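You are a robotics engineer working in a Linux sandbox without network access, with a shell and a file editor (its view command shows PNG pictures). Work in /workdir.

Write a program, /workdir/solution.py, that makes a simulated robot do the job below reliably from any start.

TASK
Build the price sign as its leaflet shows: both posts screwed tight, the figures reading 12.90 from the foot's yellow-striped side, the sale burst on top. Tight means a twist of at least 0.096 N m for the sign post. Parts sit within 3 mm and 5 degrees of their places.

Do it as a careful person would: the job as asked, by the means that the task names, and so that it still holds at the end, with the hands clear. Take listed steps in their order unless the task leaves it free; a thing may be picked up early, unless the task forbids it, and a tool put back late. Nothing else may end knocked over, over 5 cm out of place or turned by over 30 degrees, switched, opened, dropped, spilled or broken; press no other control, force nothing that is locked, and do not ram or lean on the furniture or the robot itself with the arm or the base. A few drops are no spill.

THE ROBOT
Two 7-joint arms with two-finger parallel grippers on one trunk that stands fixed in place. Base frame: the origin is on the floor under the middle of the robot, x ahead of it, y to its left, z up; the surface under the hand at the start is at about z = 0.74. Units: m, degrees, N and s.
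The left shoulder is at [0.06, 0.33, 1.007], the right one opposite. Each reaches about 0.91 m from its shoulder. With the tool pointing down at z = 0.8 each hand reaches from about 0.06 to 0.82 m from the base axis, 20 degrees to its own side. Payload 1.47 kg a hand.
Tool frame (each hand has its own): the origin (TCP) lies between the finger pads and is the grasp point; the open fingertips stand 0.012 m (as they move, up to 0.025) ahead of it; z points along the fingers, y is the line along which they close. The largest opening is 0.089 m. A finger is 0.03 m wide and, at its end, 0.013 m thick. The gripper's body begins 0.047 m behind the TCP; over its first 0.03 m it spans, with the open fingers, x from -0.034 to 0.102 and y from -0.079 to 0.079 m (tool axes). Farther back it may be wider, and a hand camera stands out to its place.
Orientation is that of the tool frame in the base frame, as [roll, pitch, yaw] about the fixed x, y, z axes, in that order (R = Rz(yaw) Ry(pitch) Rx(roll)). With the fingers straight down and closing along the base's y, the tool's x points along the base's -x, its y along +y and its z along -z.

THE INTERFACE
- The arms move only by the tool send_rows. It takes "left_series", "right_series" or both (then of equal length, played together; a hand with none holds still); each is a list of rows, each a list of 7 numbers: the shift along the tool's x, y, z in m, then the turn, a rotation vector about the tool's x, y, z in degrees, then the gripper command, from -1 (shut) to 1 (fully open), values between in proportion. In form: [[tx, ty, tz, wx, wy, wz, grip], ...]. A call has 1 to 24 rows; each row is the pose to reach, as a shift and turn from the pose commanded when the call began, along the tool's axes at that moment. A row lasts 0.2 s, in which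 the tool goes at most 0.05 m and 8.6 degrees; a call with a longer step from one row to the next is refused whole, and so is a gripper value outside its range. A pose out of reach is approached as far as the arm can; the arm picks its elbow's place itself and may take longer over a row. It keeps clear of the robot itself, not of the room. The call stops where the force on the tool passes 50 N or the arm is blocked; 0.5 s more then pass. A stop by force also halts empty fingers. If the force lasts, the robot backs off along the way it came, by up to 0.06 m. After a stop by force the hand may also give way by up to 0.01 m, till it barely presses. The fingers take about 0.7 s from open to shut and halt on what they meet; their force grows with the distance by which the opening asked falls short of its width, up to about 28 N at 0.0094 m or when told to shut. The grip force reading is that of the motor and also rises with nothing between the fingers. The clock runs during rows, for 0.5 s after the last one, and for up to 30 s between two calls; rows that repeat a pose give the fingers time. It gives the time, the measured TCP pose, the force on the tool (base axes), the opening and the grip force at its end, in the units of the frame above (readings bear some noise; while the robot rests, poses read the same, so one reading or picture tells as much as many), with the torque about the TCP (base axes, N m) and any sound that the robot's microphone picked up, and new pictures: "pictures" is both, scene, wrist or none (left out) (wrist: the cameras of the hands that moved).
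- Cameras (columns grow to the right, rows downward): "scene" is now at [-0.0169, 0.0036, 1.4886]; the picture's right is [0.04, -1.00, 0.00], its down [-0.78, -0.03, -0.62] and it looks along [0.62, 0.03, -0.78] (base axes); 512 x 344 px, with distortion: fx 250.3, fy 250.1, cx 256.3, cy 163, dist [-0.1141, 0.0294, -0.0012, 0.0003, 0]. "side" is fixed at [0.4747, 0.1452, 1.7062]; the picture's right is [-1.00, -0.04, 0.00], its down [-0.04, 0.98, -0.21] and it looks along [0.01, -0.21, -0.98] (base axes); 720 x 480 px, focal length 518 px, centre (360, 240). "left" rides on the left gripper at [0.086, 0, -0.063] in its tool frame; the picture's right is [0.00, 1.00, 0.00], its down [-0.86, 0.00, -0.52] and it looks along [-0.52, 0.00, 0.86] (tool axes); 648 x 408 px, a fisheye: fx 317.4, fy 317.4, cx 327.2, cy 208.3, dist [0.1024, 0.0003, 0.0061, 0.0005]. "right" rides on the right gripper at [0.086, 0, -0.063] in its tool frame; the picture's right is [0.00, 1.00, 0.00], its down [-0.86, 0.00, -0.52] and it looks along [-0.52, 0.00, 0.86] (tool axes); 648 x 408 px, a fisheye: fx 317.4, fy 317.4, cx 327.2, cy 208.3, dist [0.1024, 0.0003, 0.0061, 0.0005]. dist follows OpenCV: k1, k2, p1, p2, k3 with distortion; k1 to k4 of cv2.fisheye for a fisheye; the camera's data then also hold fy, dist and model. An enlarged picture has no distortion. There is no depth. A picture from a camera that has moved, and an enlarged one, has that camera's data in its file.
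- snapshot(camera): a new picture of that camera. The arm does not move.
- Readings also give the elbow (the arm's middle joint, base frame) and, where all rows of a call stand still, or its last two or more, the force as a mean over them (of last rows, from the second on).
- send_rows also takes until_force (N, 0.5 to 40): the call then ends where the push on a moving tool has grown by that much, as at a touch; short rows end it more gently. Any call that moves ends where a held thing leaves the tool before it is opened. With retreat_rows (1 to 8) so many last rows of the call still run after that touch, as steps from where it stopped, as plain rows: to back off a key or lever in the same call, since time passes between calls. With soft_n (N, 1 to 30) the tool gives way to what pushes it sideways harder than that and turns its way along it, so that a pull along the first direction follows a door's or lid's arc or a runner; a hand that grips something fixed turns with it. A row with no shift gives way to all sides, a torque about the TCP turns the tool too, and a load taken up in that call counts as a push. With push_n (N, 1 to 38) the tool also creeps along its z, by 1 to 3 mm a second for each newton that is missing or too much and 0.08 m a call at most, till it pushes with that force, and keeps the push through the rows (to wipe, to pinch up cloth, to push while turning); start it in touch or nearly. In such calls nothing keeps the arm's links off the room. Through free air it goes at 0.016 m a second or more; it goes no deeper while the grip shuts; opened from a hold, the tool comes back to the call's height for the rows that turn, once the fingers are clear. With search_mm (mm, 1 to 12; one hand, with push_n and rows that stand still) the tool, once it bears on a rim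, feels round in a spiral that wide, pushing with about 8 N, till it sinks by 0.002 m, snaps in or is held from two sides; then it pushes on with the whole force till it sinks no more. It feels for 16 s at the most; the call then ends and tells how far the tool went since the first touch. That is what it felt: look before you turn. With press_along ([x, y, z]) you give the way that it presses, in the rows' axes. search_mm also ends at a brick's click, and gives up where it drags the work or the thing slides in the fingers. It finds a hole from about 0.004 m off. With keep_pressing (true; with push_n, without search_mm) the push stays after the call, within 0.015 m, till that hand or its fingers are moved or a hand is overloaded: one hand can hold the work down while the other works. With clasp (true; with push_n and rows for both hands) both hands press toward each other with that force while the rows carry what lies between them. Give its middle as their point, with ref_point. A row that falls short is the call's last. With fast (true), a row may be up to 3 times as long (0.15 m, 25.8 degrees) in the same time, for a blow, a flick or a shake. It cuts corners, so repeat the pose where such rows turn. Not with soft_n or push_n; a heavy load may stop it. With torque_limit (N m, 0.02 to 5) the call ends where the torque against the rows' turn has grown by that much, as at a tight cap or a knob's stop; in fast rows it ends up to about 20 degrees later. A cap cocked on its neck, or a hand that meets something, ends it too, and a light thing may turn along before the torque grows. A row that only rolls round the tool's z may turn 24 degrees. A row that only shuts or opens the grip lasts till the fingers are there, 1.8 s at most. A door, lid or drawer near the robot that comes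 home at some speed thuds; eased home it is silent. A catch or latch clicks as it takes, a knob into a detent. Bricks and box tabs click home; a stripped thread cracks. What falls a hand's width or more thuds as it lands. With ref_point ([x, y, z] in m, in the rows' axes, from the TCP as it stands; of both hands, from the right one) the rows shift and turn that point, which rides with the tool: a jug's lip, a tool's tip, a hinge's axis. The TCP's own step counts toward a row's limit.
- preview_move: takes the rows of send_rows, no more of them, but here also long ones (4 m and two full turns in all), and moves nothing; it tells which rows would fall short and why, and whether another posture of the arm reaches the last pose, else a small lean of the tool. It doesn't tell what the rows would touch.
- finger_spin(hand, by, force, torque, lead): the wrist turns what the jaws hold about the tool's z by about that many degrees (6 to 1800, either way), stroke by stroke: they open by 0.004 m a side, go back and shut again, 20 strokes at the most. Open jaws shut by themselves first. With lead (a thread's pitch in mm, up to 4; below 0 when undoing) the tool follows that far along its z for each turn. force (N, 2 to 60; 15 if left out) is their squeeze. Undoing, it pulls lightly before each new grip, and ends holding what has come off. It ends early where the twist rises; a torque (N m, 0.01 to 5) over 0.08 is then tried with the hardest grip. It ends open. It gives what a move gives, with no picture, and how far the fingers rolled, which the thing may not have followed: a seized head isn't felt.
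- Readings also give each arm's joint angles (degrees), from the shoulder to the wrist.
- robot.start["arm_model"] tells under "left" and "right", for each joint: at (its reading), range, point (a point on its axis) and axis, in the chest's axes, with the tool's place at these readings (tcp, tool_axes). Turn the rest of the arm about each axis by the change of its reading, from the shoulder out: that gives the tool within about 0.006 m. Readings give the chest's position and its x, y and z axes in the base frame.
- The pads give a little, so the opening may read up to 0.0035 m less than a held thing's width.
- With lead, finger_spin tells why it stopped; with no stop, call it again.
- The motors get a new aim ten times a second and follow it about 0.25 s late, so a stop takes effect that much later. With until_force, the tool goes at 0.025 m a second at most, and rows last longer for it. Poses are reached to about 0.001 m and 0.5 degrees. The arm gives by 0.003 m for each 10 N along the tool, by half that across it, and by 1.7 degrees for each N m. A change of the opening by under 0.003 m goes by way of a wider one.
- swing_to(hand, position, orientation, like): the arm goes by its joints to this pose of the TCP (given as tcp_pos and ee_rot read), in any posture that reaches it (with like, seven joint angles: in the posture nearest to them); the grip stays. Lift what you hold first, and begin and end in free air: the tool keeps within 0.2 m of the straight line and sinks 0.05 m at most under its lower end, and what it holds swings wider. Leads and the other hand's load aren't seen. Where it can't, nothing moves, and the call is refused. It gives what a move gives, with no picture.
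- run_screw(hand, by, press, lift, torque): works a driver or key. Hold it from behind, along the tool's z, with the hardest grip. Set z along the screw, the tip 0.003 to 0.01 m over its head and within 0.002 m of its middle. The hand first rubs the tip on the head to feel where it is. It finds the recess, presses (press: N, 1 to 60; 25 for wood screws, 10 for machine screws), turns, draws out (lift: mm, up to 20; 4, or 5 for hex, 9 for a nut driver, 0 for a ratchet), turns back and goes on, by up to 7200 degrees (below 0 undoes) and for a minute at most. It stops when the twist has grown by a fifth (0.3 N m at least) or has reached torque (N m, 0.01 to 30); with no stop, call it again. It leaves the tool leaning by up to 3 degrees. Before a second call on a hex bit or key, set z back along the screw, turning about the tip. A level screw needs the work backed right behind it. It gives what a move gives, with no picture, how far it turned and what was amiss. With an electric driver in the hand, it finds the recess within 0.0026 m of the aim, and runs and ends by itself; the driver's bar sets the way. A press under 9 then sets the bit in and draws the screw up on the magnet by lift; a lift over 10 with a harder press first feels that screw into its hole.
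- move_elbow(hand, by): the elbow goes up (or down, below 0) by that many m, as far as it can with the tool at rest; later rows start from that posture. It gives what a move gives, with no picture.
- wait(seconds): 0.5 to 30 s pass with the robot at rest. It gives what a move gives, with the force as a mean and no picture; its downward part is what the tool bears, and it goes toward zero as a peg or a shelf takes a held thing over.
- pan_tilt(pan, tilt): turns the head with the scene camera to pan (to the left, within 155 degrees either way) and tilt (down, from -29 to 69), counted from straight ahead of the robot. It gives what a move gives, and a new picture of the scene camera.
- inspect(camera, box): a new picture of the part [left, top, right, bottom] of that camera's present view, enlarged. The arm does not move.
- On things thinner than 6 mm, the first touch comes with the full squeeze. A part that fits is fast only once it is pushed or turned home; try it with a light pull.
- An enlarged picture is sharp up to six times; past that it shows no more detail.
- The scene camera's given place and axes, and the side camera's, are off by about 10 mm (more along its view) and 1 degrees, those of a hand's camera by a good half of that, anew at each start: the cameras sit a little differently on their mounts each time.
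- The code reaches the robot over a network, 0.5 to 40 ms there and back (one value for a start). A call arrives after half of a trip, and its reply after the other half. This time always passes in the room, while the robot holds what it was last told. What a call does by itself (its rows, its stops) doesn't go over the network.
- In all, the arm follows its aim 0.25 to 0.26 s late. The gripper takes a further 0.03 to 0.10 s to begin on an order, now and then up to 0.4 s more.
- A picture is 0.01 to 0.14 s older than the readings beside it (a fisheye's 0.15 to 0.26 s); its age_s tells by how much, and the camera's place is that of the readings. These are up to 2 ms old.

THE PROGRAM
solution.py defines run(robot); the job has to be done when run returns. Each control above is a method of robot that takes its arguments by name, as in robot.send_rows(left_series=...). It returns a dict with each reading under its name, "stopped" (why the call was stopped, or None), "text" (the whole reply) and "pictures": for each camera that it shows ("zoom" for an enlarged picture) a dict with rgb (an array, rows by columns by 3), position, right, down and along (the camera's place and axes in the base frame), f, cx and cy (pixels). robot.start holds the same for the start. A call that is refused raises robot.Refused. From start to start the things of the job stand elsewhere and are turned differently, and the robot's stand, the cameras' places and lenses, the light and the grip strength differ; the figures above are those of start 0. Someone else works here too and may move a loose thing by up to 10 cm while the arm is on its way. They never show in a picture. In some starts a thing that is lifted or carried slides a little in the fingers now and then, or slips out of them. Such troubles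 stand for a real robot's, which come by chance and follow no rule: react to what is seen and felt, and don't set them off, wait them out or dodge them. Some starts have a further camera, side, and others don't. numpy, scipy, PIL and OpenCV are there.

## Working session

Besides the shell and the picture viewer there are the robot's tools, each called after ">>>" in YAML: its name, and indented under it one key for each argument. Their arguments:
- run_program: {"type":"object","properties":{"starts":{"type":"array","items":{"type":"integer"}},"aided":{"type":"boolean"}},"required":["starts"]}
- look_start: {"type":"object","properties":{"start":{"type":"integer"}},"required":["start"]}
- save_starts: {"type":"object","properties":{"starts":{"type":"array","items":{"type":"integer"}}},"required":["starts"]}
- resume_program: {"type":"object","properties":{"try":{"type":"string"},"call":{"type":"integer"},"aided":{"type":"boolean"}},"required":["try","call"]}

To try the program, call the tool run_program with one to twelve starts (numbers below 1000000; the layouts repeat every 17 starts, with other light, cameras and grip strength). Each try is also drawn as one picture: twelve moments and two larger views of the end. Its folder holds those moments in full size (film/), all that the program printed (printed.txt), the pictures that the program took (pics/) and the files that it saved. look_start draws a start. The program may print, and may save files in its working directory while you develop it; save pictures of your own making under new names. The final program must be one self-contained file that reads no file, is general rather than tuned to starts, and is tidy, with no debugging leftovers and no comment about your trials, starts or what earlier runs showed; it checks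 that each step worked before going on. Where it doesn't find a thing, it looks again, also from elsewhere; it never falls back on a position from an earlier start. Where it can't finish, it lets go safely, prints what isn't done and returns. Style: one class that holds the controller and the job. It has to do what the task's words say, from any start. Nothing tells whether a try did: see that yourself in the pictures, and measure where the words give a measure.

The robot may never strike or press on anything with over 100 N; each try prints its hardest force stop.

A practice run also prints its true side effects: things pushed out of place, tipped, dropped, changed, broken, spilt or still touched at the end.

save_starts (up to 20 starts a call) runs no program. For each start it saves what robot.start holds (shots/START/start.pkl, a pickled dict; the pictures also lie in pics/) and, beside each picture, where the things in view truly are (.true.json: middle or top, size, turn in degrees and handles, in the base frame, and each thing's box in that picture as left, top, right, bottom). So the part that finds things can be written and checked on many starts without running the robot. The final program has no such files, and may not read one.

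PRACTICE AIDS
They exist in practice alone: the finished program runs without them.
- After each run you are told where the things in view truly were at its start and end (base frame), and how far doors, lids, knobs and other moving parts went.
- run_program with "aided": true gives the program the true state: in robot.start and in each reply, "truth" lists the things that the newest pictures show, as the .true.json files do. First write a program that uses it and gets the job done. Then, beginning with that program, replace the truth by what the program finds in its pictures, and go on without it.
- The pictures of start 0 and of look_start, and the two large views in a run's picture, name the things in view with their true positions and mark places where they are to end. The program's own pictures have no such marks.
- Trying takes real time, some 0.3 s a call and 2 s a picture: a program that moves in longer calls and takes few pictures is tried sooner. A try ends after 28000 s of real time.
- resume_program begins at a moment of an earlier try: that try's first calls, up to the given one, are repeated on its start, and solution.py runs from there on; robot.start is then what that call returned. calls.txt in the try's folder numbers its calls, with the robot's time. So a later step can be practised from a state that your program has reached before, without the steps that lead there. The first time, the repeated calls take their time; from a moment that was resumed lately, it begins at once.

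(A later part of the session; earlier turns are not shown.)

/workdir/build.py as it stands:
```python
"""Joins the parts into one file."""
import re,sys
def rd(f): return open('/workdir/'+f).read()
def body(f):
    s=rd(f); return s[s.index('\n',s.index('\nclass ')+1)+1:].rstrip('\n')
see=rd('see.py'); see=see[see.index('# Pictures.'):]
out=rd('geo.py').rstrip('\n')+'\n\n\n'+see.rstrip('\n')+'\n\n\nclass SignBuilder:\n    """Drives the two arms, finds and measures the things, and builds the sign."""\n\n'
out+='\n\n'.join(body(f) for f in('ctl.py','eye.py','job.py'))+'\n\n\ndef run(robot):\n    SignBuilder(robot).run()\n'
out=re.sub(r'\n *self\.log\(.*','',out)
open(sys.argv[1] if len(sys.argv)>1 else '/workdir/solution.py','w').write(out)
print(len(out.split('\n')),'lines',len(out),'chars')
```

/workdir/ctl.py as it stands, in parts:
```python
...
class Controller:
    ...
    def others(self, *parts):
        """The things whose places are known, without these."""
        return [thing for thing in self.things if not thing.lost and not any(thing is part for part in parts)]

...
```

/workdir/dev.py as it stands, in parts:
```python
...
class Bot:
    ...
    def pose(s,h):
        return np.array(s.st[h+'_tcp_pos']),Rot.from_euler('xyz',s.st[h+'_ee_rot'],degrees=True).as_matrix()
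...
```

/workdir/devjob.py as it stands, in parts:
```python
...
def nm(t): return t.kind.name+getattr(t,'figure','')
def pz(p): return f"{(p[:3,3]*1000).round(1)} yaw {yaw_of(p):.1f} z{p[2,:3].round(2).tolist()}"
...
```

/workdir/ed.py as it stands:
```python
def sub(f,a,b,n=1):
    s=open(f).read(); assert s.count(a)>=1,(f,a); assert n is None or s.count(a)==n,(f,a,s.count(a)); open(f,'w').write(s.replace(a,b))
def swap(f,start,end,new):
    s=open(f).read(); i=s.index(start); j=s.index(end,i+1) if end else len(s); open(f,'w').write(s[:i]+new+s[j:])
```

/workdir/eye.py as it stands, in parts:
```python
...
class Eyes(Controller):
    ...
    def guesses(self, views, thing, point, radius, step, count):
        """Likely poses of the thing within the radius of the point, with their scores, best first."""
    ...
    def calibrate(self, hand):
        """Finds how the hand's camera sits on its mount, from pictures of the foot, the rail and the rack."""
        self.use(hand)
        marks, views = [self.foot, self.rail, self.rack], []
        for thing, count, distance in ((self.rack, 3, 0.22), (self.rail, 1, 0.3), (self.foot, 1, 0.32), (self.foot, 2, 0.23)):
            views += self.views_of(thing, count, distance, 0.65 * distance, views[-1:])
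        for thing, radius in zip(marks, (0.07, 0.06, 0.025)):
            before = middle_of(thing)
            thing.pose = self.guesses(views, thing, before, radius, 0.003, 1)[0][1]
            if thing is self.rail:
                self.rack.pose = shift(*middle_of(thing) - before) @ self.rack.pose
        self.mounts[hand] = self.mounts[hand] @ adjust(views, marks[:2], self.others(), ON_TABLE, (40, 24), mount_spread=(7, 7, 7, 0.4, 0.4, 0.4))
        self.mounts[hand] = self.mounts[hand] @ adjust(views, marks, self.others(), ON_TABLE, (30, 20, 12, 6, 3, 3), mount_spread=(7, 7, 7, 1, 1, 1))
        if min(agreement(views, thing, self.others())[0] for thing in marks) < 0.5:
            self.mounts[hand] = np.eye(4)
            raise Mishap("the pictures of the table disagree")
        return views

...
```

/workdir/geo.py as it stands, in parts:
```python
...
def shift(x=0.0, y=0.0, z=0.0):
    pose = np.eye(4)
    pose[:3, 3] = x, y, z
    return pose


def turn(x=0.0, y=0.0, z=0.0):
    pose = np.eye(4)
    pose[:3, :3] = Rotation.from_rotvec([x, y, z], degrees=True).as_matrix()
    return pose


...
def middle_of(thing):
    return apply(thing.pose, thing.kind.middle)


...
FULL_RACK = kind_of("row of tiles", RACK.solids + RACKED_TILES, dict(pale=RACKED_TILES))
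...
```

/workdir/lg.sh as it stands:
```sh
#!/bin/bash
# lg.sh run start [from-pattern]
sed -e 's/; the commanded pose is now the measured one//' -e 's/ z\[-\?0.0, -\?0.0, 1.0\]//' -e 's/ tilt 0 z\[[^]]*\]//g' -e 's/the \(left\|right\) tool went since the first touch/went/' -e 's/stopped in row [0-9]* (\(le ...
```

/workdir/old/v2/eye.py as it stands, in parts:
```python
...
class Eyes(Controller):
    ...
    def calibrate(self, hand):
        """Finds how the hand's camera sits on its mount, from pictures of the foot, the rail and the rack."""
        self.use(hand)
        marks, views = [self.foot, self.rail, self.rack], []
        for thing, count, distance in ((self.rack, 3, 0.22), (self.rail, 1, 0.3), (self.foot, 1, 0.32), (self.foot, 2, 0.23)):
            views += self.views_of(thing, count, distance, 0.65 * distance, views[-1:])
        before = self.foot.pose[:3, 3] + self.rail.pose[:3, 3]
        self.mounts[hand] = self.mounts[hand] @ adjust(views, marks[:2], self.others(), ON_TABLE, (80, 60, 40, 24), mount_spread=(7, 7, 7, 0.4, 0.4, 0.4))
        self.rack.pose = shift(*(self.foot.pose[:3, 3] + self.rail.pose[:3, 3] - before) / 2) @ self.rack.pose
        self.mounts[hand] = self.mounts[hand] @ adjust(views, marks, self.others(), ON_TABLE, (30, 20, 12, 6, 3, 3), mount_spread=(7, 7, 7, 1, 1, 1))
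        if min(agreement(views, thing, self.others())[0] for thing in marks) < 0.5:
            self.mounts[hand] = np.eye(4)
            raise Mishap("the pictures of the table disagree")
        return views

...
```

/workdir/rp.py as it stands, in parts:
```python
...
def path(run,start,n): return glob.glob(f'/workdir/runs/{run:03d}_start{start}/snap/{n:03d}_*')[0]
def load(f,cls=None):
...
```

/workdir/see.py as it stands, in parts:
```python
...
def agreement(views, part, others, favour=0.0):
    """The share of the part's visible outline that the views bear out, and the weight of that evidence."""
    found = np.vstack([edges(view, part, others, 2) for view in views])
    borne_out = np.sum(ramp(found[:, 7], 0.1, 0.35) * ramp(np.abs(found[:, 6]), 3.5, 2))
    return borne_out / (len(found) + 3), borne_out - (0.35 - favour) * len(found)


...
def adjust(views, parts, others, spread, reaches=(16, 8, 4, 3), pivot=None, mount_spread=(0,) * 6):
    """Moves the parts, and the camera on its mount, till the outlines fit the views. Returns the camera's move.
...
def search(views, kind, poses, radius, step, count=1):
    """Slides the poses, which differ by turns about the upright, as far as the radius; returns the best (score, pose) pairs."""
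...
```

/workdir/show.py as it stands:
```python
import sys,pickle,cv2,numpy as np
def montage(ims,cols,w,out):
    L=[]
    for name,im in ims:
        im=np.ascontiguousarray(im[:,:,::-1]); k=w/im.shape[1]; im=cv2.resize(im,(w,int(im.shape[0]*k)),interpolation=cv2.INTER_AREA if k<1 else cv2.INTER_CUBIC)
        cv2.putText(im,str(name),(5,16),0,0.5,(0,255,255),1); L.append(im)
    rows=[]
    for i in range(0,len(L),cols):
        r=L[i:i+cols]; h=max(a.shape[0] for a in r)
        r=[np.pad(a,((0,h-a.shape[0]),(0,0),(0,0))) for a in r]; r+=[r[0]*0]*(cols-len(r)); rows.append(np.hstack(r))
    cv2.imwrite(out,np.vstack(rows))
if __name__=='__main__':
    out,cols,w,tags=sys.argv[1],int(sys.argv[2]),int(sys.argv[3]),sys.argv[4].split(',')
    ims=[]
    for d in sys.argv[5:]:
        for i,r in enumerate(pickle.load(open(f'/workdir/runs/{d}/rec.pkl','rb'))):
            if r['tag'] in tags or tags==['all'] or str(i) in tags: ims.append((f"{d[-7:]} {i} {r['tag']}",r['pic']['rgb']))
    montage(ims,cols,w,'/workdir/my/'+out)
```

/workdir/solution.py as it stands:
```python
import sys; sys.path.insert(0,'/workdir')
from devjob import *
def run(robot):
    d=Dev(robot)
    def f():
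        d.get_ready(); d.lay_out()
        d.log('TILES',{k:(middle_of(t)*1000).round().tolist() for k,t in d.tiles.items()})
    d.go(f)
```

>>> run_program:
  starts: [4,6,7,9,10,14,15,19,20,21,24,25]
  aided: true

```text
start 4: the program ran to its end; ended at 243 s after 222 calls; force stops 0; side effects: none; picture: runs/024_start4/film.png
truly, at the start (base frame, m): sign foot middle [0.709, 0.167, 0.754], turned -37.0 degrees; figure rail middle [0.699, -0.025, 0.759], turned -67.0 degrees; figure one tile middle [0.554, -0.007, 0.776], turned -45.0 degrees; figure two tile middle [0.696, -0.149, 0.776], turned -45.0 degrees; figure nine tile middle [0.506, 0.04, 0.776], turned -45.0 degrees; figure zero tile middle [0.601, -0.054, 0.776], turned -45.0 degrees; sale burst middle [0.855, -0.029, 0.812], turned -45.0 degrees; sign post middle [0.542, 0.21, 0.789], turned -45.0 degrees; sign post middle [0.599, 0.267, 0.789], turned -45.0 degrees; figure five tile middle [0.459, 0.088, 0.776], turned -45.0 degrees; figure seven tile middle [0.648, -0.102, 0.776], turned -45.0 degrees
truly, at the end (base frame, m): sign foot middle [0.709, 0.167, 0.754], turned -37.0 degrees; figure rail middle [0.699, -0.025, 0.759], turned -67.0 degrees; figure one tile middle [0.554, -0.007, 0.776], turned -45.0 degrees; figure two tile middle [0.696, -0.149, 0.776], turned -45.0 degrees; figure nine tile middle [0.506, 0.04, 0.776], turned -45.0 degrees; figure zero tile middle [0.601, -0.054, 0.776], turned -45.0 degrees; sale burst middle [0.855, -0.029, 0.812], turned -45.0 degrees; sign post middle [0.542, 0.21, 0.789], turned -45.0 degrees; sign post middle [0.599, 0.267, 0.789], turned -45.0 degrees; figure seven tile middle [0.648, -0.102, 0.776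], turned -45.0 degrees; price sign leaflet middle [0.865, 0.273, 0.873], turned -47.0 degrees; figure five tile middle [0.459, 0.088, 0.776], turned -45.0 degrees; pink tray left inner wall middle [0.906, -0.246, 0.741], turned to 0.0 degrees (shut 90.0, open 0.0); pink tray left wall top middle [0.924, -0.264, 0.741], turned to 0.0 degrees (shut 90.0, open 0.0)
truly, parts that move: pink tray left inner wall turns from 90 (shut) to 0 (open) degrees: 0 at the start, 0 to 0 on the way, 0 at the end; pink tray left wall top turns from 90 (shut) to 0 (open) degrees: 0 at the start, 0 to 0 on the way, 0 at the end; pink tray left front ear turns from 90 (shut) to 0 (open) degrees: 0 at the start, 0 to 0 on the way, 0 at the end; pink tray left outer wall turns from 90 (shut) to 0 (open) degrees: 0 at the start, 0 to 0 on the way, 0 at the end; pink tray left back ear turns from 90 (shut) to 0 (open) degrees: 0 at the start, 0 to 0 on the way, 0 at the end
EXC Unfinished('the things on the table cannot be made out')

start 6: the program ran to its end; ended at 400 s after 350 calls; force stops 0; side effects: none; picture: runs/024_start6/film.png
truly, at the start (base frame, m): sign foot middle [0.641, 0.114, 0.754], turned 104.0 degrees; figure rail middle [0.393, 0.205, 0.759], turned 51.0 degrees; figure one tile middle [0.518, 0.028, 0.776], turned -45.0 degrees; figure two tile middle [0.661, -0.114, 0.776], turned -45.0 degrees; figure nine tile middle [0.471, 0.076, 0.776], turned -45.0 degrees; figure zero tile middle [0.566, -0.019, 0.776], turned -45.0 degrees; sale burst middle [0.82, 0.007, 0.812], turned -45.0 degrees; sign post middle [0.507, 0.245, 0.789], turned -45.0 degrees; sign post middle [0.564, 0.302, 0.789], turned -45.0 degrees; figure five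 tile middle [0.424, 0.123, 0.776], turned -45.0 degrees; figure seven tile middle [0.613, -0.066, 0.776], turned -45.0 degrees
truly, at the end (base frame, m): sign foot middle [0.641, 0.114, 0.754], turned 104.0 degrees; figure rail middle [0.393, 0.205, 0.759], turned 51.0 degrees; figure one tile middle [0.518, 0.028, 0.776], turned -45.0 degrees; figure two tile middle [0.661, -0.114, 0.776], turned -45.0 degrees; figure nine tile middle [0.471, 0.076, 0.776], turned -45.0 degrees; figure zero tile middle [0.566, -0.019, 0.776], turned -45.0 degrees; sale burst middle [0.82, 0.007, 0.812], turned -45.0 degrees; sign post middle [0.507, 0.245, 0.789], turned -45.0 degrees; sign post middle [0.564, 0.302, 0.789], turned -45.0 degrees; figure five tile middle [0.424, 0.123, 0.776], turned -45.0 degrees; price sign leaflet middle [0.809, 0.311, 0.873], turned -38.0 degrees; figure seven tile middle [0.613, -0.066, 0.776], turned -45.0 degrees
truly, parts that move: pink tray left inner wall turns from 90 (shut) to 0 (open) degrees: 0 at the start, 0 to 0 on the way, 0 at the end; pink tray left wall top turns from 90 (shut) to 0 (open) degrees: 0 at the start, 0 to 0 on the way, 0 at the end; pink tray left outer wall turns from 90 (shut) to 0 (open) degrees: 0 at the start, 0 to 0 on the way, 0 at the end; pink tray left front ear turns from 90 (shut) to 0 (open) degrees: 0 at the start, 0 to 0 on the way, 0 at the end
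EXC Unfinished('the things on the table cannot be made out')

start 7: the program ran to its end; ended at 392 s after 338 calls; force stops 0; side effects: none; picture: runs/024_start7/film.png
truly, at the start (base frame, m): sign foot middle [0.676, 0.051, 0.754], turned -60.0 degrees; figure rail middle [0.551, -0.017, 0.759], turned -57.0 degrees; figure one tile middle [0.483, -0.078, 0.776], turned -45.0 degrees; figure two tile middle [0.625, -0.22, 0.776], turned -45.0 degrees; figure nine tile middle [0.436, -0.03, 0.776], turned -45.0 degrees; figure zero tile middle [0.53, -0.125, 0.776], turned -45.0 degrees; sale burst middle [0.784, -0.099, 0.812], turned -45.0 degrees; sign post middle [0.472, 0.139, 0.789], turned -45.0 degrees; sign post middle [0.528, 0.196, 0.789], turned -45.0 degrees; figure seven tile middle [0.578, -0.172, 0.776], turned -45.0 degrees; figure five tile middle [0.388, 0.017, 0.776], turned -45.0 degrees
truly, at the end (base frame, m): sign foot middle [0.676, 0.051, 0.754], turned -60.0 degrees; figure rail middle [0.551, -0.017, 0.759], turned -57.0 degrees; figure one tile middle [0.483, -0.078, 0.776], turned -45.0 degrees; figure two tile middle [0.625, -0.22, 0.776], turned -45.0 degrees; figure nine tile middle [0.436, -0.03, 0.776], turned -45.0 degrees; figure zero tile middle [0.53, -0.125, 0.776], turned -45.0 degrees; sale burst middle [0.784, -0.099, 0.812], turned -45.0 degrees; sign post middle [0.472, 0.139, 0.789], turned -45.0 degrees; sign post middle [0.528, 0.196, 0.789], turned -45.0 degrees; price sign leaflet middle [0.824, 0.184, 0.873], turned -42.0 degrees; figure five tile middle [0.388, 0.017, 0.776], turned -45.0 degrees; figure seven tile middle [0.578, -0.172, 0.776], turned -45.0 degrees
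truly, parts that move: pink tray left inner wall turns from 90 (shut) to 0 (open) degrees: 0 at the start, 0 to 0 on the way, 0 at the end; pink tray left wall top turns from 90 (shut) to 0 (open) degrees: 0 at the start, 0 to 0 on the way, 0 at the end; pink tray left outer wall turns from 90 (shut) to 0 (open) degrees: 0 at the start, 0 to 0 on the way, 0 at the end; pink tray left front ear turns from 90 (shut) to 0 (open) degrees: 0 at the start, 0 to 0 on the way, 0 at the end; pink tray left back ear turns from 90 (shut) to 0 (open) degrees: 0 at the start, 0 to 0 on the way, 0 at the end
EXC Unfinished('the things on the table cannot be made out')

start 9: the program ran to its end; ended at 222 s after 251 calls; force stops 0; side effects: none; picture: runs/024_start9/film.png
truly, at the start (base frame, m): sign foot middle [0.52, 0.064, 0.754], turned 54.0 degrees; figure rail middle [0.708, -0.154, 0.759], turned -41.0 degrees; figure one tile middle [0.483, -0.078, 0.776], turned -45.0 degrees; figure two tile middle [0.625, -0.22, 0.776], turned -45.0 degrees; figure nine tile middle [0.436, -0.03, 0.776], turned -45.0 degrees; figure zero tile middle [0.53, -0.125, 0.776], turned -45.0 degrees; sale burst middle [0.784, -0.099, 0.812], turned -45.0 degrees; sign post middle [0.472, 0.139, 0.789], turned -45.0 degrees; sign post middle [0.528, 0.196, 0.789], turned -45.0 degrees; figure seven tile middle [0.578, -0.172, 0.776], turned -45.0 degrees; figure five tile middle [0.388, 0.017, 0.776], turned -45.0 degrees; price sign leaflet middle [0.753, 0.186, 0.873], turned -52.0 degrees
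truly, at the end (base frame, m): sign foot middle [0.52, 0.064, 0.754], turned 54.0 degrees; figure rail middle [0.708, -0.154, 0.759], turned -41.0 degrees; figure one tile middle [0.483, -0.078, 0.776], turned -45.0 degrees; figure two tile middle [0.625, -0.22, 0.776], turned -45.0 degrees; figure nine tile middle [0.436, -0.03, 0.776], turned -45.0 degrees; figure zero tile middle [0.53, -0.125, 0.776], turned -45.0 degrees; sale burst middle [0.784, -0.099, 0.812], turned -45.0 degrees; sign post middle [0.472, 0.139, 0.789], turned -45.0 degrees; sign post middle [0.528, 0.196, 0.789], turned -45.0 degrees
truly, parts that move: pink tray left inner wall turns from 90 (shut) to 0 (open) degrees: 0 at the start, 0 to 0 on the way, 0 at the end; pink tray left wall top turns from 90 (shut) to 0 (open) degrees: 0 at the start, 0 to 0 on the way, 0 at the end; pink tray left front ear turns from 90 (shut) to 0 (open) degrees: 0 at the start, 0 to 0 on the way, 0 at the end; pink tray left outer wall turns from 90 (shut) to 0 (open) degrees: 0 at the start, 0 to 0 on the way, 0 at the end; pink tray left back ear turns from 90 (shut) to 0 (open) degrees: 0 at the start, 0 to 0 on the way, 0 at the end; pink tray front wall turns from 90 (shut) to 0 (open) degrees: 0 at the start, 0 to 0 on the way, 0 at the end

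start 10: the program ran to its end; ended at 201 s after 236 calls; force stops 0; side effects: none; picture: runs/024_start10/film.png
truly, at the start (base frame, m): sign foot middle [0.646, 0.058, 0.754], turned -39.0 degrees; figure rail middle [0.615, -0.12, 0.759], turned -65.0 degrees; figure one tile middle [0.448, -0.113, 0.776], turned -45.0 degrees; figure two tile middle [0.59, -0.255, 0.776], turned -45.0 degrees; figure nine tile middle [0.4, -0.066, 0.776], turned -45.0 degrees; figure zero tile middle [0.495, -0.16, 0.776], turned -45.0 degrees; sale burst middle [0.749, -0.135, 0.812], turned -45.0 degrees; sign post middle [0.436, 0.104, 0.789], turned -45.0 degrees; sign post middle [0.493, 0.161, 0.789], turned -45.0 degrees; figure seven tile middle [0.542, -0.208, 0.776], turned -45.0 degrees; figure five tile middle [0.353, -0.018, 0.776], turned -45.0 degrees
truly, at the end (base frame, m): sign foot middle [0.646, 0.058, 0.754], turned -39.0 degrees; figure rail middle [0.615, -0.12, 0.759], turned -65.0 degrees; figure one tile middle [0.448, -0.113, 0.776], turned -45.0 degrees; figure two tile middle [0.59, -0.255, 0.776], turned -45.0 degrees; figure nine tile middle [0.4, -0.066, 0.776], turned -45.0 degrees; figure zero tile middle [0.495, -0.16, 0.776], turned -45.0 degrees; sale burst middle [0.749, -0.135, 0.812], turned -45.0 degrees; sign post middle [0.436, 0.104, 0.789], turned -45.0 degrees; sign post middle [0.493, 0.161, 0.789], turned -45.0 degrees; price sign leaflet middle [0.778, 0.17, 0.873], turned -45.0 degrees; figure seven tile middle [0.542, -0.208, 0.776], turned -45.0 degrees; figure five tile middle [0.353, -0.018, 0.776], turned -45.0 degrees
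truly, parts that move: pink tray left inner wall turns from 90 (shut) to 0 (open) degrees: 0 at the start, 0 to 0 on the way, 0 at the end; pink tray left wall top turns from 90 (shut) to 0 (open) degrees: 0 at the start, 0 to 0 on the way, 0 at the end; pink tray left front ear turns from 90 (shut) to 0 (open) degrees: 0 at the start, 0 to 0 on the way, 0 at the end; pink tray left outer wall turns from 90 (shut) to 0 (open) degrees: 0 at the start, 0 to 0 on the way, 0 at the end; pink tray left back ear turns from 90 (shut) to 0 (open) degrees: 0 at the start, 0 to 0 on the way, 0 at the end
EXC Unfinished('the things on the table cannot be made out')

start 14: the program ran to its end; ended at 395 s after 337 calls; force stops 0; side effects: none; picture: runs/024_start14/film.png
truly, at the start (base frame, m): sign foot middle [0.662, 0.082, 0.754], turned -18.0 degrees; figure rail middle [0.644, -0.07, 0.759], turned 138.0 degrees; figure one tile middle [0.518, -0.042, 0.776], turned -45.0 degrees; figure two tile middle [0.661, -0.184, 0.776], turned -45.0 degrees; figure nine tile middle [0.471, 0.005, 0.776], turned -45.0 degrees; figure zero tile middle [0.566, -0.09, 0.776], turned -45.0 degrees; sale burst middle [0.82, -0.064, 0.812], turned -45.0 degrees; sign post middle [0.507, 0.175, 0.789], turned -45.0 degrees; sign post middle [0.564, 0.231, 0.789], turned -45.0 degrees; figure five tile middle [0.424, 0.052, 0.776], turned -45.0 degrees; figure seven tile middle [0.613, -0.137, 0.776], turned -45.0 degrees
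truly, at the end (base frame, m): sign foot middle [0.662, 0.082, 0.754], turned -18.0 degrees; figure rail middle [0.644, -0.07, 0.759], turned 138.0 degrees; figure one tile middle [0.518, -0.042, 0.776], turned -45.0 degrees; figure two tile middle [0.661, -0.184, 0.776], turned -45.0 degrees; figure nine tile middle [0.471, 0.005, 0.776], turned -45.0 degrees; figure zero tile middle [0.566, -0.09, 0.776], turned -45.0 degrees; sale burst middle [0.82, -0.064, 0.812], turned -45.0 degrees; sign post middle [0.507, 0.175, 0.789], turned -45.0 degrees; sign post middle [0.564, 0.231, 0.789], turned -45.0 degrees; price sign leaflet middle [0.843, 0.206, 0.873], turned -44.0 degrees; figure seven tile middle [0.613, -0.137, 0.776], turned -45.0 degrees; figure five tile middle [0.424, 0.052, 0.776], turned -45.0 degrees; pink tray left inner wall middle [0.871, -0.281, 0.741], turned to 0.0 degrees (shut 90.0, open 0.0); pink tray left wall top middle [0.889, -0.299, 0.741], turned to 0.0 degrees (shut 90.0, open 0.0)
truly, parts that move: pink tray left inner wall turns from 90 (shut) to 0 (open) degrees: 0 at the start, 0 to 0 on the way, 0 at the end; pink tray left wall top turns from 90 (shut) to 0 (open) degrees: 0 at the start, 0 to 0 on the way, 0 at the end; pink tray left front ear turns from 90 (shut) to 0 (open) degrees: 0 at the start, 0 to 0 on the way, 0 at the end; pink tray left outer wall turns from 90 (shut) to 0 (open) degrees: 0 at the start, 0 to 0 on the way, 0 at the end; pink tray left back ear turns from 90 (shut) to 0 (open) degrees: 0 at the start, 0 to 0 on the way, 0 at the end
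EXC Unfinished('the things on the table cannot be made out')

start 15: the program ran to its end; ended at 201 s after 240 calls; force stops 0; side effects: none; picture: runs/024_start15/film.png
truly, at the start (base frame, m): sign foot middle [0.616, 0.147, 0.754], turned 77.0 degrees; figure rail middle [0.697, -0.101, 0.759], turned 123.0 degrees; figure one tile middle [0.483, -0.007, 0.776], turned -45.0 degrees; figure two tile middle [0.625, -0.149, 0.776], turned -45.0 degrees; figure nine tile middle [0.436, 0.04, 0.776], turned -45.0 degrees; figure zero tile middle [0.53, -0.054, 0.776], turned -45.0 degrees; sale burst middle [0.784, -0.029, 0.812], turned -45.0 degrees; sign post middle [0.472, 0.21, 0.789], turned -45.0 degrees; sign post middle [0.528, 0.267, 0.789], turned -45.0 degrees; figure seven tile middle [0.578, -0.102, 0.776], turned -45.0 degrees; figure five tile middle [0.388, 0.088, 0.776], turned -45.0 degrees
truly, at the end (base frame, m): sign foot middle [0.616, 0.147, 0.754], turned 77.0 degrees; figure rail middle [0.697, -0.101, 0.759], turned 123.0 degrees; figure one tile middle [0.483, -0.007, 0.776], turned -45.0 degrees; figure two tile middle [0.625, -0.149, 0.776], turned -45.0 degrees; figure nine tile middle [0.436, 0.04, 0.776], turned -45.0 degrees; figure zero tile middle [0.53, -0.054, 0.776], turned -45.0 degrees; sale burst middle [0.784, -0.029, 0.812], turned -45.0 degrees; sign post middle [0.472, 0.21, 0.789], turned -45.0 degrees; sign post middle [0.528, 0.267, 0.789], turned -45.0 degrees; figure five tile middle [0.388, 0.088, 0.776], turned -45.0 degrees; figure seven tile middle [0.578, -0.102, 0.776], turned -45.0 degrees; price sign leaflet middle [0.814, 0.276, 0.873], turned -45.0 degrees
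truly, parts that move: pink tray left inner wall turns from 90 (shut) to 0 (open) degrees: 0 at the start, 0 to 0 on the way, 0 at the end; pink tray left wall top turns from 90 (shut) to 0 (open) degrees: 0 at the start, 0 to 0 on the way, 0 at the end; pink tray left front ear turns from 90 (shut) to 0 (open) degrees: 0 at the start, 0 to 0 on the way, 0 at the end; pink tray left outer wall turns from 90 (shut) to 0 (open) degrees: 0 at the start, 0 to 0 on the way, 0 at the end; pink tray left back ear turns from 90 (shut) to 0 (open) degrees: 0 at the start, 0 to 0 on the way, 0 at the end; pink tray front wall turns from 90 (shut) to 0 (open) degrees: 0 at the start, 0 to 0 on the way, 0 at the end
EXC Unfinished('the things on the table cannot be made out')

start 19: the program ran to its end; ended at 358 s after 358 calls; force stops 0; side effects: none; picture: runs/024_start19/film.png
truly, at the start (base frame, m): sign foot middle [0.615, 0.15, 0.754], turned -38.0 degrees; figure rail middle [0.471, 0.038, 0.759], turned -49.0 degrees; figure one tile middle [0.412, -0.007, 0.776], turned -45.0 degrees; figure two tile middle [0.554, -0.149, 0.776], turned -45.0 degrees; figure nine tile middle [0.365, 0.04, 0.776], turned -45.0 degrees; figure zero tile middle [0.46, -0.054, 0.776], turned -45.0 degrees; sale burst middle [0.714, -0.029, 0.812], turned -45.0 degrees; sign post middle [0.401, 0.21, 0.789], turned -45.0 degrees; sign post middle [0.458, 0.267, 0.789], turned -45.0 degrees; figure seven tile middle [0.507, -0.102, 0.776], turned -45.0 degrees; figure five tile middle [0.318, 0.088, 0.776], turned -45.0 degrees; pink tray left inner wall middle [0.765, -0.246, 0.741], turned to 0.0 degrees (shut 90.0, open 0.0); pink tray left wall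 top middle [0.783, -0.264, 0.741], turned to 0.0 degrees (shut 90.0, open 0.0)
truly, at the end (base frame, m): sign foot middle [0.615, 0.15, 0.754], turned -38.0 degrees; figure rail middle [0.471, 0.038, 0.759], turned -49.0 degrees; figure one tile middle [0.412, -0.007, 0.776], turned -45.0 degrees; figure two tile middle [0.554, -0.149, 0.776], turned -45.0 degrees; figure nine tile middle [0.365, 0.04, 0.776], turned -45.0 degrees; figure zero tile middle [0.46, -0.054, 0.776], turned -45.0 degrees; sale burst middle [0.714, -0.029, 0.812], turned -45.0 degrees; sign post middle [0.401, 0.21, 0.789], turned -45.0 degrees; sign post middle [0.458, 0.267, 0.789], turned -45.0 degrees; price sign leaflet middle [0.765, 0.26, 0.873], turned -43.0 degrees; figure seven tile middle [0.507, -0.102, 0.776], turned -45.0 degrees; figure five tile middle [0.318, 0.088, 0.776], turned -45.0 degrees; pink tray left inner wall middle [0.765, -0.246, 0.741], turned to 0.0 degrees (shut 90.0, open 0.0); pink tray left back ear middle [0.859, -0.223, 0.741], turned to 0.0 degrees (shut 90.0, open 0.0)
truly, parts that move: pink tray left inner wall turns from 90 (shut) to 0 (open) degrees: 0 at the start, 0 to 0 on the way, 0 at the end; pink tray left wall top turns from 90 (shut) to 0 (open) degrees: 0 at the start, 0 to 0 on the way, 0 at the end; pink tray left front ear turns from 90 (shut) to 0 (open) degrees: 0 at the start, 0 to 0 on the way, 0 at the end; pink tray left outer wall turns from 90 (shut) to 0 (open) degrees: 0 at the start, 0 to 0 on the way, 0 at the end; pink tray left back ear turns from 90 (shut) to 0 (open) degrees: 0 at the start, 0 to 0 on the way, 0 at the end
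EXC Unfinished('the things on the table cannot be made out')

start 20: the program ran to its end; ended at 195 s after 242 calls; force stops 0; side effects: none; picture: runs/024_start20/film.png
truly, at the start (base frame, m): sign foot middle [0.606, 0.095, 0.754], turned -64.0 degrees; figure rail middle [0.635, -0.127, 0.759], turned 125.0 degrees; figure one tile middle [0.448, -0.042, 0.776], turned -45.0 degrees; figure two tile middle [0.59, -0.184, 0.776], turned -45.0 degrees; figure nine tile middle [0.4, 0.005, 0.776], turned -45.0 degrees; figure zero tile middle [0.495, -0.09, 0.776], turned -45.0 degrees; sale burst middle [0.749, -0.064, 0.812], turned -45.0 degrees; sign post middle [0.436, 0.175, 0.789], turned -45.0 degrees; sign post middle [0.493, 0.231, 0.789], turned -45.0 degrees; figure five tile middle [0.353, 0.052, 0.776], turned -45.0 degrees; price sign leaflet middle [0.761, 0.265, 0.873], turned -45.0 degrees; figure seven tile middle [0.542, -0.137, 0.776], turned -45.0 degrees
truly, at the end (base frame, m): sign foot middle [0.606, 0.095, 0.754], turned -64.0 degrees; figure rail middle [0.635, -0.127, 0.759], turned 125.0 degrees; figure one tile middle [0.448, -0.042, 0.776], turned -45.0 degrees; figure two tile middle [0.59, -0.184, 0.776], turned -45.0 degrees; figure nine tile middle [0.4, 0.005, 0.776], turned -45.0 degrees; figure zero tile middle [0.495, -0.09, 0.776], turned -45.0 degrees; sale burst middle [0.749, -0.064, 0.812], turned -45.0 degrees; sign post middle [0.436, 0.175, 0.789], turned -45.0 degrees; sign post middle [0.493, 0.231, 0.789], turned -45.0 degrees; figure seven tile middle [0.542, -0.137, 0.776], turned -45.0 degrees; figure five tile middle [0.353, 0.052, 0.776], turned -45.0 degrees; price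 sign leaflet middle [0.761, 0.265, 0.873], turned -45.0 degrees; pink tray left inner wall middle [0.8, -0.281, 0.741], turned to 0.0 degrees (shut 90.0, open 0.0); pink tray left wall top middle [0.818, -0.299, 0.741], turned to 0.0 degrees (shut 90.0, open 0.0)
truly, parts that move: pink tray left inner wall turns from 90 (shut) to 0 (open) degrees: 0 at the start, 0 to 0 on the way, 0 at the end; pink tray left wall top turns from 90 (shut) to 0 (open) degrees: 0 at the start, 0 to 0 on the way, 0 at the end; pink tray left front ear turns from 90 (shut) to 0 (open) degrees: 0 at the start, 0 to 0 on the way, 0 at the end; pink tray left outer wall turns from 90 (shut) to 0 (open) degrees: 0 at the start, 0 to 0 on the way, 0 at the end; pink tray left back ear turns from 90 (shut) to 0 (open) degrees: 0 at the start, 0 to 0 on the way, 0 at the end
EXC Unfinished('the things on the table cannot be made out')

start 21: the program ran to its end; ended at 237 s after 227 calls; force stops 0; side effects: none; picture: runs/024_start21/film.png
truly, at the start (base frame, m): sign foot middle [0.709, 0.167, 0.754], turned -37.0 degrees; figure rail middle [0.699, -0.025, 0.759], turned -67.0 degrees; figure one tile middle [0.554, -0.007, 0.776], turned -45.0 degrees; figure two tile middle [0.696, -0.149, 0.776], turned -45.0 degrees; figure nine tile middle [0.506, 0.04, 0.776], turned -45.0 degrees; figure zero tile middle [0.601, -0.054, 0.776], turned -45.0 degrees; sale burst middle [0.855, -0.029, 0.812], turned -45.0 degrees; sign post middle [0.542, 0.21, 0.789], turned -45.0 degrees; sign post middle [0.599, 0.267, 0.789], turned -45.0 degrees; figure five tile middle [0.459, 0.088, 0.776], turned -45.0 degrees; figure seven tile middle [0.648, -0.102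, 0.776], turned -45.0 degrees
truly, at the end (base frame, m): sign foot middle [0.709, 0.167, 0.754], turned -37.0 degrees; figure rail middle [0.699, -0.025, 0.759], turned -67.0 degrees; figure one tile middle [0.554, -0.007, 0.776], turned -45.0 degrees; figure two tile middle [0.696, -0.149, 0.776], turned -45.0 degrees; figure nine tile middle [0.506, 0.04, 0.776], turned -45.0 degrees; figure zero tile middle [0.601, -0.054, 0.776], turned -45.0 degrees; sale burst middle [0.855, -0.029, 0.812], turned -45.0 degrees; sign post middle [0.542, 0.21, 0.789], turned -45.0 degrees; sign post middle [0.599, 0.267, 0.789], turned -45.0 degrees; figure seven tile middle [0.648, -0.102, 0.776], turned -45.0 degrees; figure five tile middle [0.459, 0.088, 0.776], turned -45.0 degrees; price sign leaflet middle [0.865, 0.273, 0.873], turned -47.0 degrees; pink tray left inner wall middle [0.906, -0.246, 0.741], turned to 0.0 degrees (shut 90.0, open 0.0)
truly, parts that move: pink tray left inner wall turns from 90 (shut) to 0 (open) degrees: 0 at the start, 0 to 0 on the way, 0 at the end; pink tray left wall top turns from 90 (shut) to 0 (open) degrees: 0 at the start, 0 to 0 on the way, 0 at the end; pink tray left front ear turns from 90 (shut) to 0 (open) degrees: 0 at the start, 0 to 0 on the way, 0 at the end; pink tray left outer wall turns from 90 (shut) to 0 (open) degrees: 0 at the start, 0 to 0 on the way, 0 at the end; pink tray left back ear turns from 90 (shut) to 0 (open) degrees: 0 at the start, 0 to 0 on the way, 0 at the end
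EXC Unfinished('the things on the table cannot be made out')

start 24: the program ran to its end; ended at 397 s after 338 calls; force stops 0; side effects: none; picture: runs/024_start24/film.png
truly, at the start (base frame, m): sign foot middle [0.676, 0.051, 0.754], turned -60.0 degrees; figure rail middle [0.551, -0.017, 0.759], turned -57.0 degrees; figure one tile middle [0.483, -0.078, 0.776], turned -45.0 degrees; figure two tile middle [0.625, -0.22, 0.776], turned -45.0 degrees; figure nine tile middle [0.436, -0.03, 0.776], turned -45.0 degrees; figure zero tile middle [0.53, -0.125, 0.776], turned -45.0 degrees; sale burst middle [0.784, -0.099, 0.812], turned -45.0 degrees; sign post middle [0.472, 0.139, 0.789], turned -45.0 degrees; sign post middle [0.528, 0.196, 0.789], turned -45.0 degrees; figure seven tile middle [0.578, -0.172, 0.776], turned -45.0 degrees; figure five tile middle [0.388, 0.017, 0.776], turned -45.0 degrees
truly, at the end (base frame, m): sign foot middle [0.676, 0.051, 0.754], turned -60.0 degrees; figure rail middle [0.551, -0.017, 0.759], turned -57.0 degrees; figure one tile middle [0.483, -0.078, 0.776], turned -45.0 degrees; figure two tile middle [0.625, -0.22, 0.776], turned -45.0 degrees; figure nine tile middle [0.436, -0.03, 0.776], turned -45.0 degrees; figure zero tile middle [0.53, -0.125, 0.776], turned -45.0 degrees; sale burst middle [0.784, -0.099, 0.812], turned -45.0 degrees; sign post middle [0.472, 0.139, 0.789], turned -45.0 degrees; sign post middle [0.528, 0.196, 0.789], turned -45.0 degrees; price sign leaflet middle [0.824, 0.184, 0.873], turned -42.0 degrees; figure five tile middle [0.388, 0.017, 0.776], turned -45.0 degrees; figure seven tile middle [0.578, -0.172, 0.776], turned -45.0 degrees
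truly, parts that move: pink tray left inner wall turns from 90 (shut) to 0 (open) degrees: 0 at the start, 0 to 0 on the way, 0 at the end; pink tray left wall top turns from 90 (shut) to 0 (open) degrees: 0 at the start, 0 to 0 on the way, 0 at the end; pink tray left outer wall turns from 90 (shut) to 0 (open) degrees: 0 at the start, 0 to 0 on the way, 0 at the end; pink tray left front ear turns from 90 (shut) to 0 (open) degrees: 0 at the start, 0 to 0 on the way, 0 at the end; pink tray left back ear turns from 90 (shut) to 0 (open) degrees: 0 at the start, 0 to 0 on the way, 0 at the end
EXC Unfinished('the things on the table cannot be made out')

start 25: the program ran to its end; ended at 213 s after 237 calls; force stops 0; side effects: none; picture: runs/024_start25/film.png
truly, at the start (base frame, m): sign foot middle [0.654, 0.106, 0.754], turned -41.0 degrees; figure rail middle [0.767, -0.195, 0.759], turned -134.0 degrees; figure one tile middle [0.518, -0.042, 0.776], turned -45.0 degrees; figure two tile middle [0.661, -0.184, 0.776], turned -45.0 degrees; figure nine tile middle [0.471, 0.005, 0.776], turned -45.0 degrees; figure zero tile middle [0.566, -0.09, 0.776], turned -45.0 degrees; sale burst middle [0.82, -0.064, 0.812], turned -45.0 degrees; sign post middle [0.507, 0.175, 0.789], turned -45.0 degrees; sign post middle [0.564, 0.231, 0.789], turned -45.0 degrees; figure seven tile middle [0.613, -0.137, 0.776], turned -45.0 degrees; figure five tile middle [0.424, 0.052, 0.776], turned -45.0 degrees
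truly, at the end (base frame, m): sign foot middle [0.654, 0.106, 0.754], turned -41.0 degrees; figure rail middle [0.767, -0.195, 0.759], turned -134.0 degrees; figure one tile middle [0.518, -0.042, 0.776], turned -45.0 degrees; figure two tile middle [0.661, -0.184, 0.776], turned -45.0 degrees; figure nine tile middle [0.471, 0.005, 0.776], turned -45.0 degrees; figure zero tile middle [0.566, -0.09, 0.776], turned -45.0 degrees; sale burst middle [0.82, -0.064, 0.812], turned -45.0 degrees; sign post middle [0.507, 0.175, 0.789], turned -45.0 degrees; sign post middle [0.564, 0.231, 0.789], turned -45.0 degrees; price sign leaflet middle [0.839, 0.222, 0.873], turned -41.0 degrees; figure five tile middle [0.424, 0.052, 0.776], turned -45.0 degrees; figure seven tile middle [0.613, -0.137, 0.776], turned -45.0 degrees
truly, parts that move: pink tray left inner wall turns from 90 (shut) to 0 (open) degrees: 0 at the start, 0 to 0 on the way, 0 at the end; pink tray left wall top turns from 90 (shut) to 0 (open) degrees: 0 at the start, 0 to 0 on the way, 0 at the end; pink tray left front ear turns from 90 (shut) to 0 (open) degrees: 0 at the start, 0 to 0 on the way, 0 at the end; pink tray left outer wall turns from 90 (shut) to 0 (open) degrees: 0 at the start, 0 to 0 on the way, 0 at the end; pink tray left back ear turns from 90 (shut) to 0 (open) degrees: 0 at the start, 0 to 0 on the way, 0 at the end; pink tray front wall turns from 90 (shut) to 0 (open) degrees: 0 at the start, 0 to 0 on the way, 0 at the end
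EXC Unfinished('the things on the table cannot be made out')
```

```bash
cd /workdir; for s in 4 6 9 10 19; do echo == $s; ./lg.sh 24 $s 150 | grep "cal\|MISHAP" | head -6; done; cat > t4.py <<'E'
from rp import *
j,t,vs=load(path(24,int(sys.argv[1]),1))
for x in (j.foot,j.rail,j.rack): print(nm(x),pz(x.pose))
print([(x['name'],x['centre'],x['yaw']) for x in j.fresh][:3])
for x,r in zip((j.foot,j.rail,j.rack),(.07,.06,.025)):
    print(nm(x),[(round(float(s),2),pz(p)) for s,p in j.guesses(vs,x,middle_of(x),r,.003,2)])
E
python t4.py 10
```

```text
== 4
45 c46 [6] cal 1 FAILED [0.97, 0.94, 0.1] | err [ 0.1 -0.1 0.5] 0.5 | err [-0.1 0.1 0.5] -0.1
45 c46 [6] MISHAP survey Mishap('the pictures of the table disagree')
94 c90 [12] cal 2 FAILED [0.97, 0.92, 0.09] | err [0.1 0.1 0.5] 0.5 | err [ 0.3 -0.3 0.5] -0.1
94 c90 [12] MISHAP survey Mishap('the pictures of the table disagree')
144 c134 [17] cal 3 FAILED [0.98, 0.96, 0.11] | err [-0.2 0. 0.5] 0.5 | err [-0.4 0.1 0.5] -0.0
144 c134 [17] MISHAP survey Mishap('the pictures of the table disagree')
== 6
41 c48 [6] cal 1 right 7 [ 4. -0.2 -8.2] [-0.12, 0.12, 0.09] [0.97, 0.86, 0.95] | err [ 0.1 -0.6 0.5] 0.1 | err [-0. 1.9 0.5] 0.8
76 c71 [11] cal 2 FAILED [0.97, 0.04, 0.06] | err [ 0.1 -0.5 0.5] 0.3 | err [-52.6 -97.1 0.5] -64.1 <<<<<
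76 c71 [11] MISHAP survey Mishap('the pictures of the table disagree')
123 c118 [16] cal 3 right 7 [ 3.5 -0.1 -8.2] [-0.09, 0.2, 0.07] [0.98, 0.93, 0.98] | err [ 0.2 -0.4 0.5] 0.1 | err [-0.6 0.8 0.5] 0.4
159 c141 [20] cal 4 FAILED [0.98, 0.02, 0.06] | err [ 0.1 -0.4 0.5] 0.4 | err [-46.7 -86.5 0.5] -67.2 <<<<<
159 c141 [20] MISHAP survey Mishap('the pictures of the table disagree')
== 9
36 c47 [6] cal 1 FAILED [0.97, 0.0, 0.04] | err [ 0.3 -1. 0.5] -0.5 | err [ -56.4 -112.8 0.5] 26.1 <<<<<
36 c47 [6] MISHAP survey Mishap('the pictures of the table disagree')
77 c92 [12] cal 2 FAILED [0.97, 0.0, 0.04] | err [-0.1 -1. 0.5] -0.5 | err [ -60.8 -114.8 0.5] 26.1 <<<<<
77 c92 [12] MISHAP survey Mishap('the pictures of the table disagree')
111 c137 [18] cal 3 FAILED [0.98, 0.0, 0.03] | err [ 0. -0.9 0.5] -0.4 | err [ -54.1 -108.9 0.5] 26.1 <<<<<
111 c137 [18] MISHAP survey Mishap('the pictures of the table disagree')
== 10
39 c49 [6] cal 1 FAILED [0.97, 0.92, 0.06] | err [-0.3 -0.3 0.5] 0.2 | err [0. 0.3 0.5] 0.1
39 c49 [6] MISHAP survey Mishap('the pictures of the table disagree')
78 c95 [12] cal 2 FAILED [0.97, 0.94, 0.04] | err [-0.1 -0.2 0.5] 0.1 | err [ 0.4 -0.1 0.5] 0.3
78 c95 [12] MISHAP survey Mishap('the pictures of the table disagree')
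120 c142 [18] cal 3 FAILED [0.96, 0.9, 0.08] | err [-0.5 -0.4 0.5] 0.4 | err [0. 0.5 0.5] 0.4
120 c142 [18] MISHAP survey Mishap('the pictures of the table disagree')
== 19
37 c50 [6] cal 1 right 7 [ 0.9 -1.9 -4.7] [-0.61, -0.46, 0.45] [0.99, 0.91, 0.96] | err [-0.1 -0.3 0.5] -0.1 | err [0.5 0. 0.5] -0.5
71 c73 [10] cal 2 FAILED [0.98, 0.92, 0.06] | err [-0.2 -0.4 0.5] -0.1 | err [0.6 0.1 0.5] -0.4
71 c73 [10] MISHAP survey Mishap('the pictures of the table disagree')
110 c122 [16] cal 3 right 7 [ 1.4 -1.6 -4.5] [-0.59, -0.61, 0.5] [0.99, 0.91, 0.97] | err [-0.2 -0.5 0.5] -0.2 | err [0.7 0.1 0.5] -0.6
143 c145 [20] cal 4 FAILED [0.98, 0.95, 0.06] | err [-0.5 -0.2 0.5] 0.1 | err [ 0.5 -0. 0.5] -0.4
143 c145 [20] MISHAP survey Mishap('the pictures of the table disagree')
foot [662.   64.8 740. ] yaw -35.5 z[0.0, 0.0, 1.0]
rail [ 615.3 -119.9  740. ] yaw -64.9 z[0.0, -0.0, 1.0]
row of tiles [ 428.5 -178.   740. ] yaw -12.3 z[0.0, -0.0, 1.0]
[('sign foot', [0.646, 0.058, 0.754], -39.0), ('figure rail', [0.615, -0.12, 0.759], -65.0), ('figure one tile', [0.448, -0.113, 0.776], -45.0)]
foot [(0.33, '[645.2  58.8 740. ] yaw -37.0 z[0.0, 0.0, 1.0]'), (0.28, '[651.2  54.  740. ] yaw -37.0 z[0.0, 0.0, 1.0]')]
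rail [(0.42, '[ 615.3 -118.1  740. ] yaw -63.0 z[0.0, 0.0, 1.0]'), (0.4, '[ 611.1 -109.7  740. ] yaw -63.0 z[0.0, 0.0, 1.0]')]
row of tiles [(0.0, '[ 384.7 -221.8  740. ] yaw -7.4 z[0.0, 0.0, 1.0]'), (0.0, '[ 417.7 -221.8  740. ] yaw -7.4 z[0.0, 0.0, 1.0]')]
```

```bash
cd /workdir && python - <<'E'
from ed import *
swap('eye.py','''        for thing, radius in zip(marks, (0.07''','''        self.mounts[hand] = self.mounts[hand] @ adjust(views, marks, self''','''        before = self.foot.pose[:3, 3] + self.rail.pose[:3, 3]
        self.mounts[hand] = self.mounts[hand] @ adjust(views, marks[:2], self.others(), ON_TABLE, (80, 80, 60, 40, 24), mount_spread=(7, 7, 7, 0.4, 0.4, 0.4))
        self.rack.pose = shift(*(self.foot.pose[:3, 3] + self.rail.pose[:3, 3] - before) / 2) @ self.rack.pose
''')
E
cat > t4.py <<'E'
from rp import *
import re
# replay the first calibration from the head's guesses in the log
for st in map(int,sys.argv[1:]):
    j,t,vs=load(path(24,st,1))
    log=open(f'runs/024_start{st}/log.txt').read()
    for x,name in ((j.foot,'foot'),(j.rail,'rail'),(j.rack,'row of tiles')):
        m=re.search('spot '+name+r' \[([^]]*)\] yaw (\S+)',log); x.pose=shift(*np.array(m[1].split(),float)/1000)@turn(z=float(m[2]))
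    j.rack.kind=FULL_RACK
    marks=[j.foot,j.rail,j.rack]
    for sc in (1,):
        before = j.foot.pose[:3, 3] + j.rail.pose[:3, 3]; r0=j.rack.pose[:3,3]
        adjust(vs, marks[:2], j.others(), ON_TABLE, (80, 80, 60, 40, 24), mount_spread=(7, 7, 7, 0.4, 0.4, 0.4))
        d=(j.foot.pose[:3, 3] + j.rail.pose[:3, 3] - before) / 2
        j.rack.pose = shift(*d) @ j.rack.pose; r1=j.rack.pose[:3,3]
        adjust(vs, marks, j.others(), ON_TABLE, (30, 20, 12, 6, 3, 3), mount_spread=(7, 7, 7, 1, 1, 1))
        print(st,[round(float(agreement(vs,x,j.others())[0]),2) for x in marks],d*1000,(j.rack.pose[:3,3]-r1)*1000)
E
python t4.py 4 6 7 9 10 14 15 19 20 21 24 25
```

```text
4 [0.97, 0.93, 0.96] [-33.877 -11.014  -0.   ] [ 5.618  4.557 -0.   ]
6 [0.97, 0.87, 0.95] [ 34.284 -16.202  -0.   ] [0.506 1.105 0.   ]
7 [0.98, 0.93, 0.95] [-24.906 -16.099  -0.   ] [-2.123  2.614 -0.   ]
9 [0.99, 0.96, 0.98] [ 0.541 10.217  0.   ] [ 0.35  -1.768 -0.   ]
10 [0.97, 0.92, 0.9] [-16.778  -6.197  -0.   ] [-1.648  3.345 -0.   ]
14 [0.99, 0.89, 0.92] [18.333 18.094 -0.   ] [-7.464  0.179 -0.   ]
15 [0.97, 0.93, 0.96] [24.095 11.296 -0.   ] [-9.344 -3.265 -0.   ]
19 [0.99, 0.91, 0.96] [19.048 -5.593 -0.   ] [-4.502  3.087 -0.   ]
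20 [0.98, 0.95, 0.95] [15.735 -8.739 -0.   ] [-3.572  0.499  0.   ]
21 [0.97, 0.96, 0.93] [ -2.545 -12.317  -0.   ] [-4.274  2.09   0.   ]
24 [0.95, 0.92, 0.94] [-28.71  -21.053  -0.   ] [ 0.155  0.14  -0.   ]
25 [0.98, 0.92, 0.95] [  3.759 -14.821  -0.   ] [-5.031  1.069 -0.   ]
```

```bash
cd /workdir && python build.py && python -c "import ast;ast.parse(open('solution.py').read())" && grep -n "self.log\|truth\|open(" solution.py
```

```text
1498 lines 80824 chars
```

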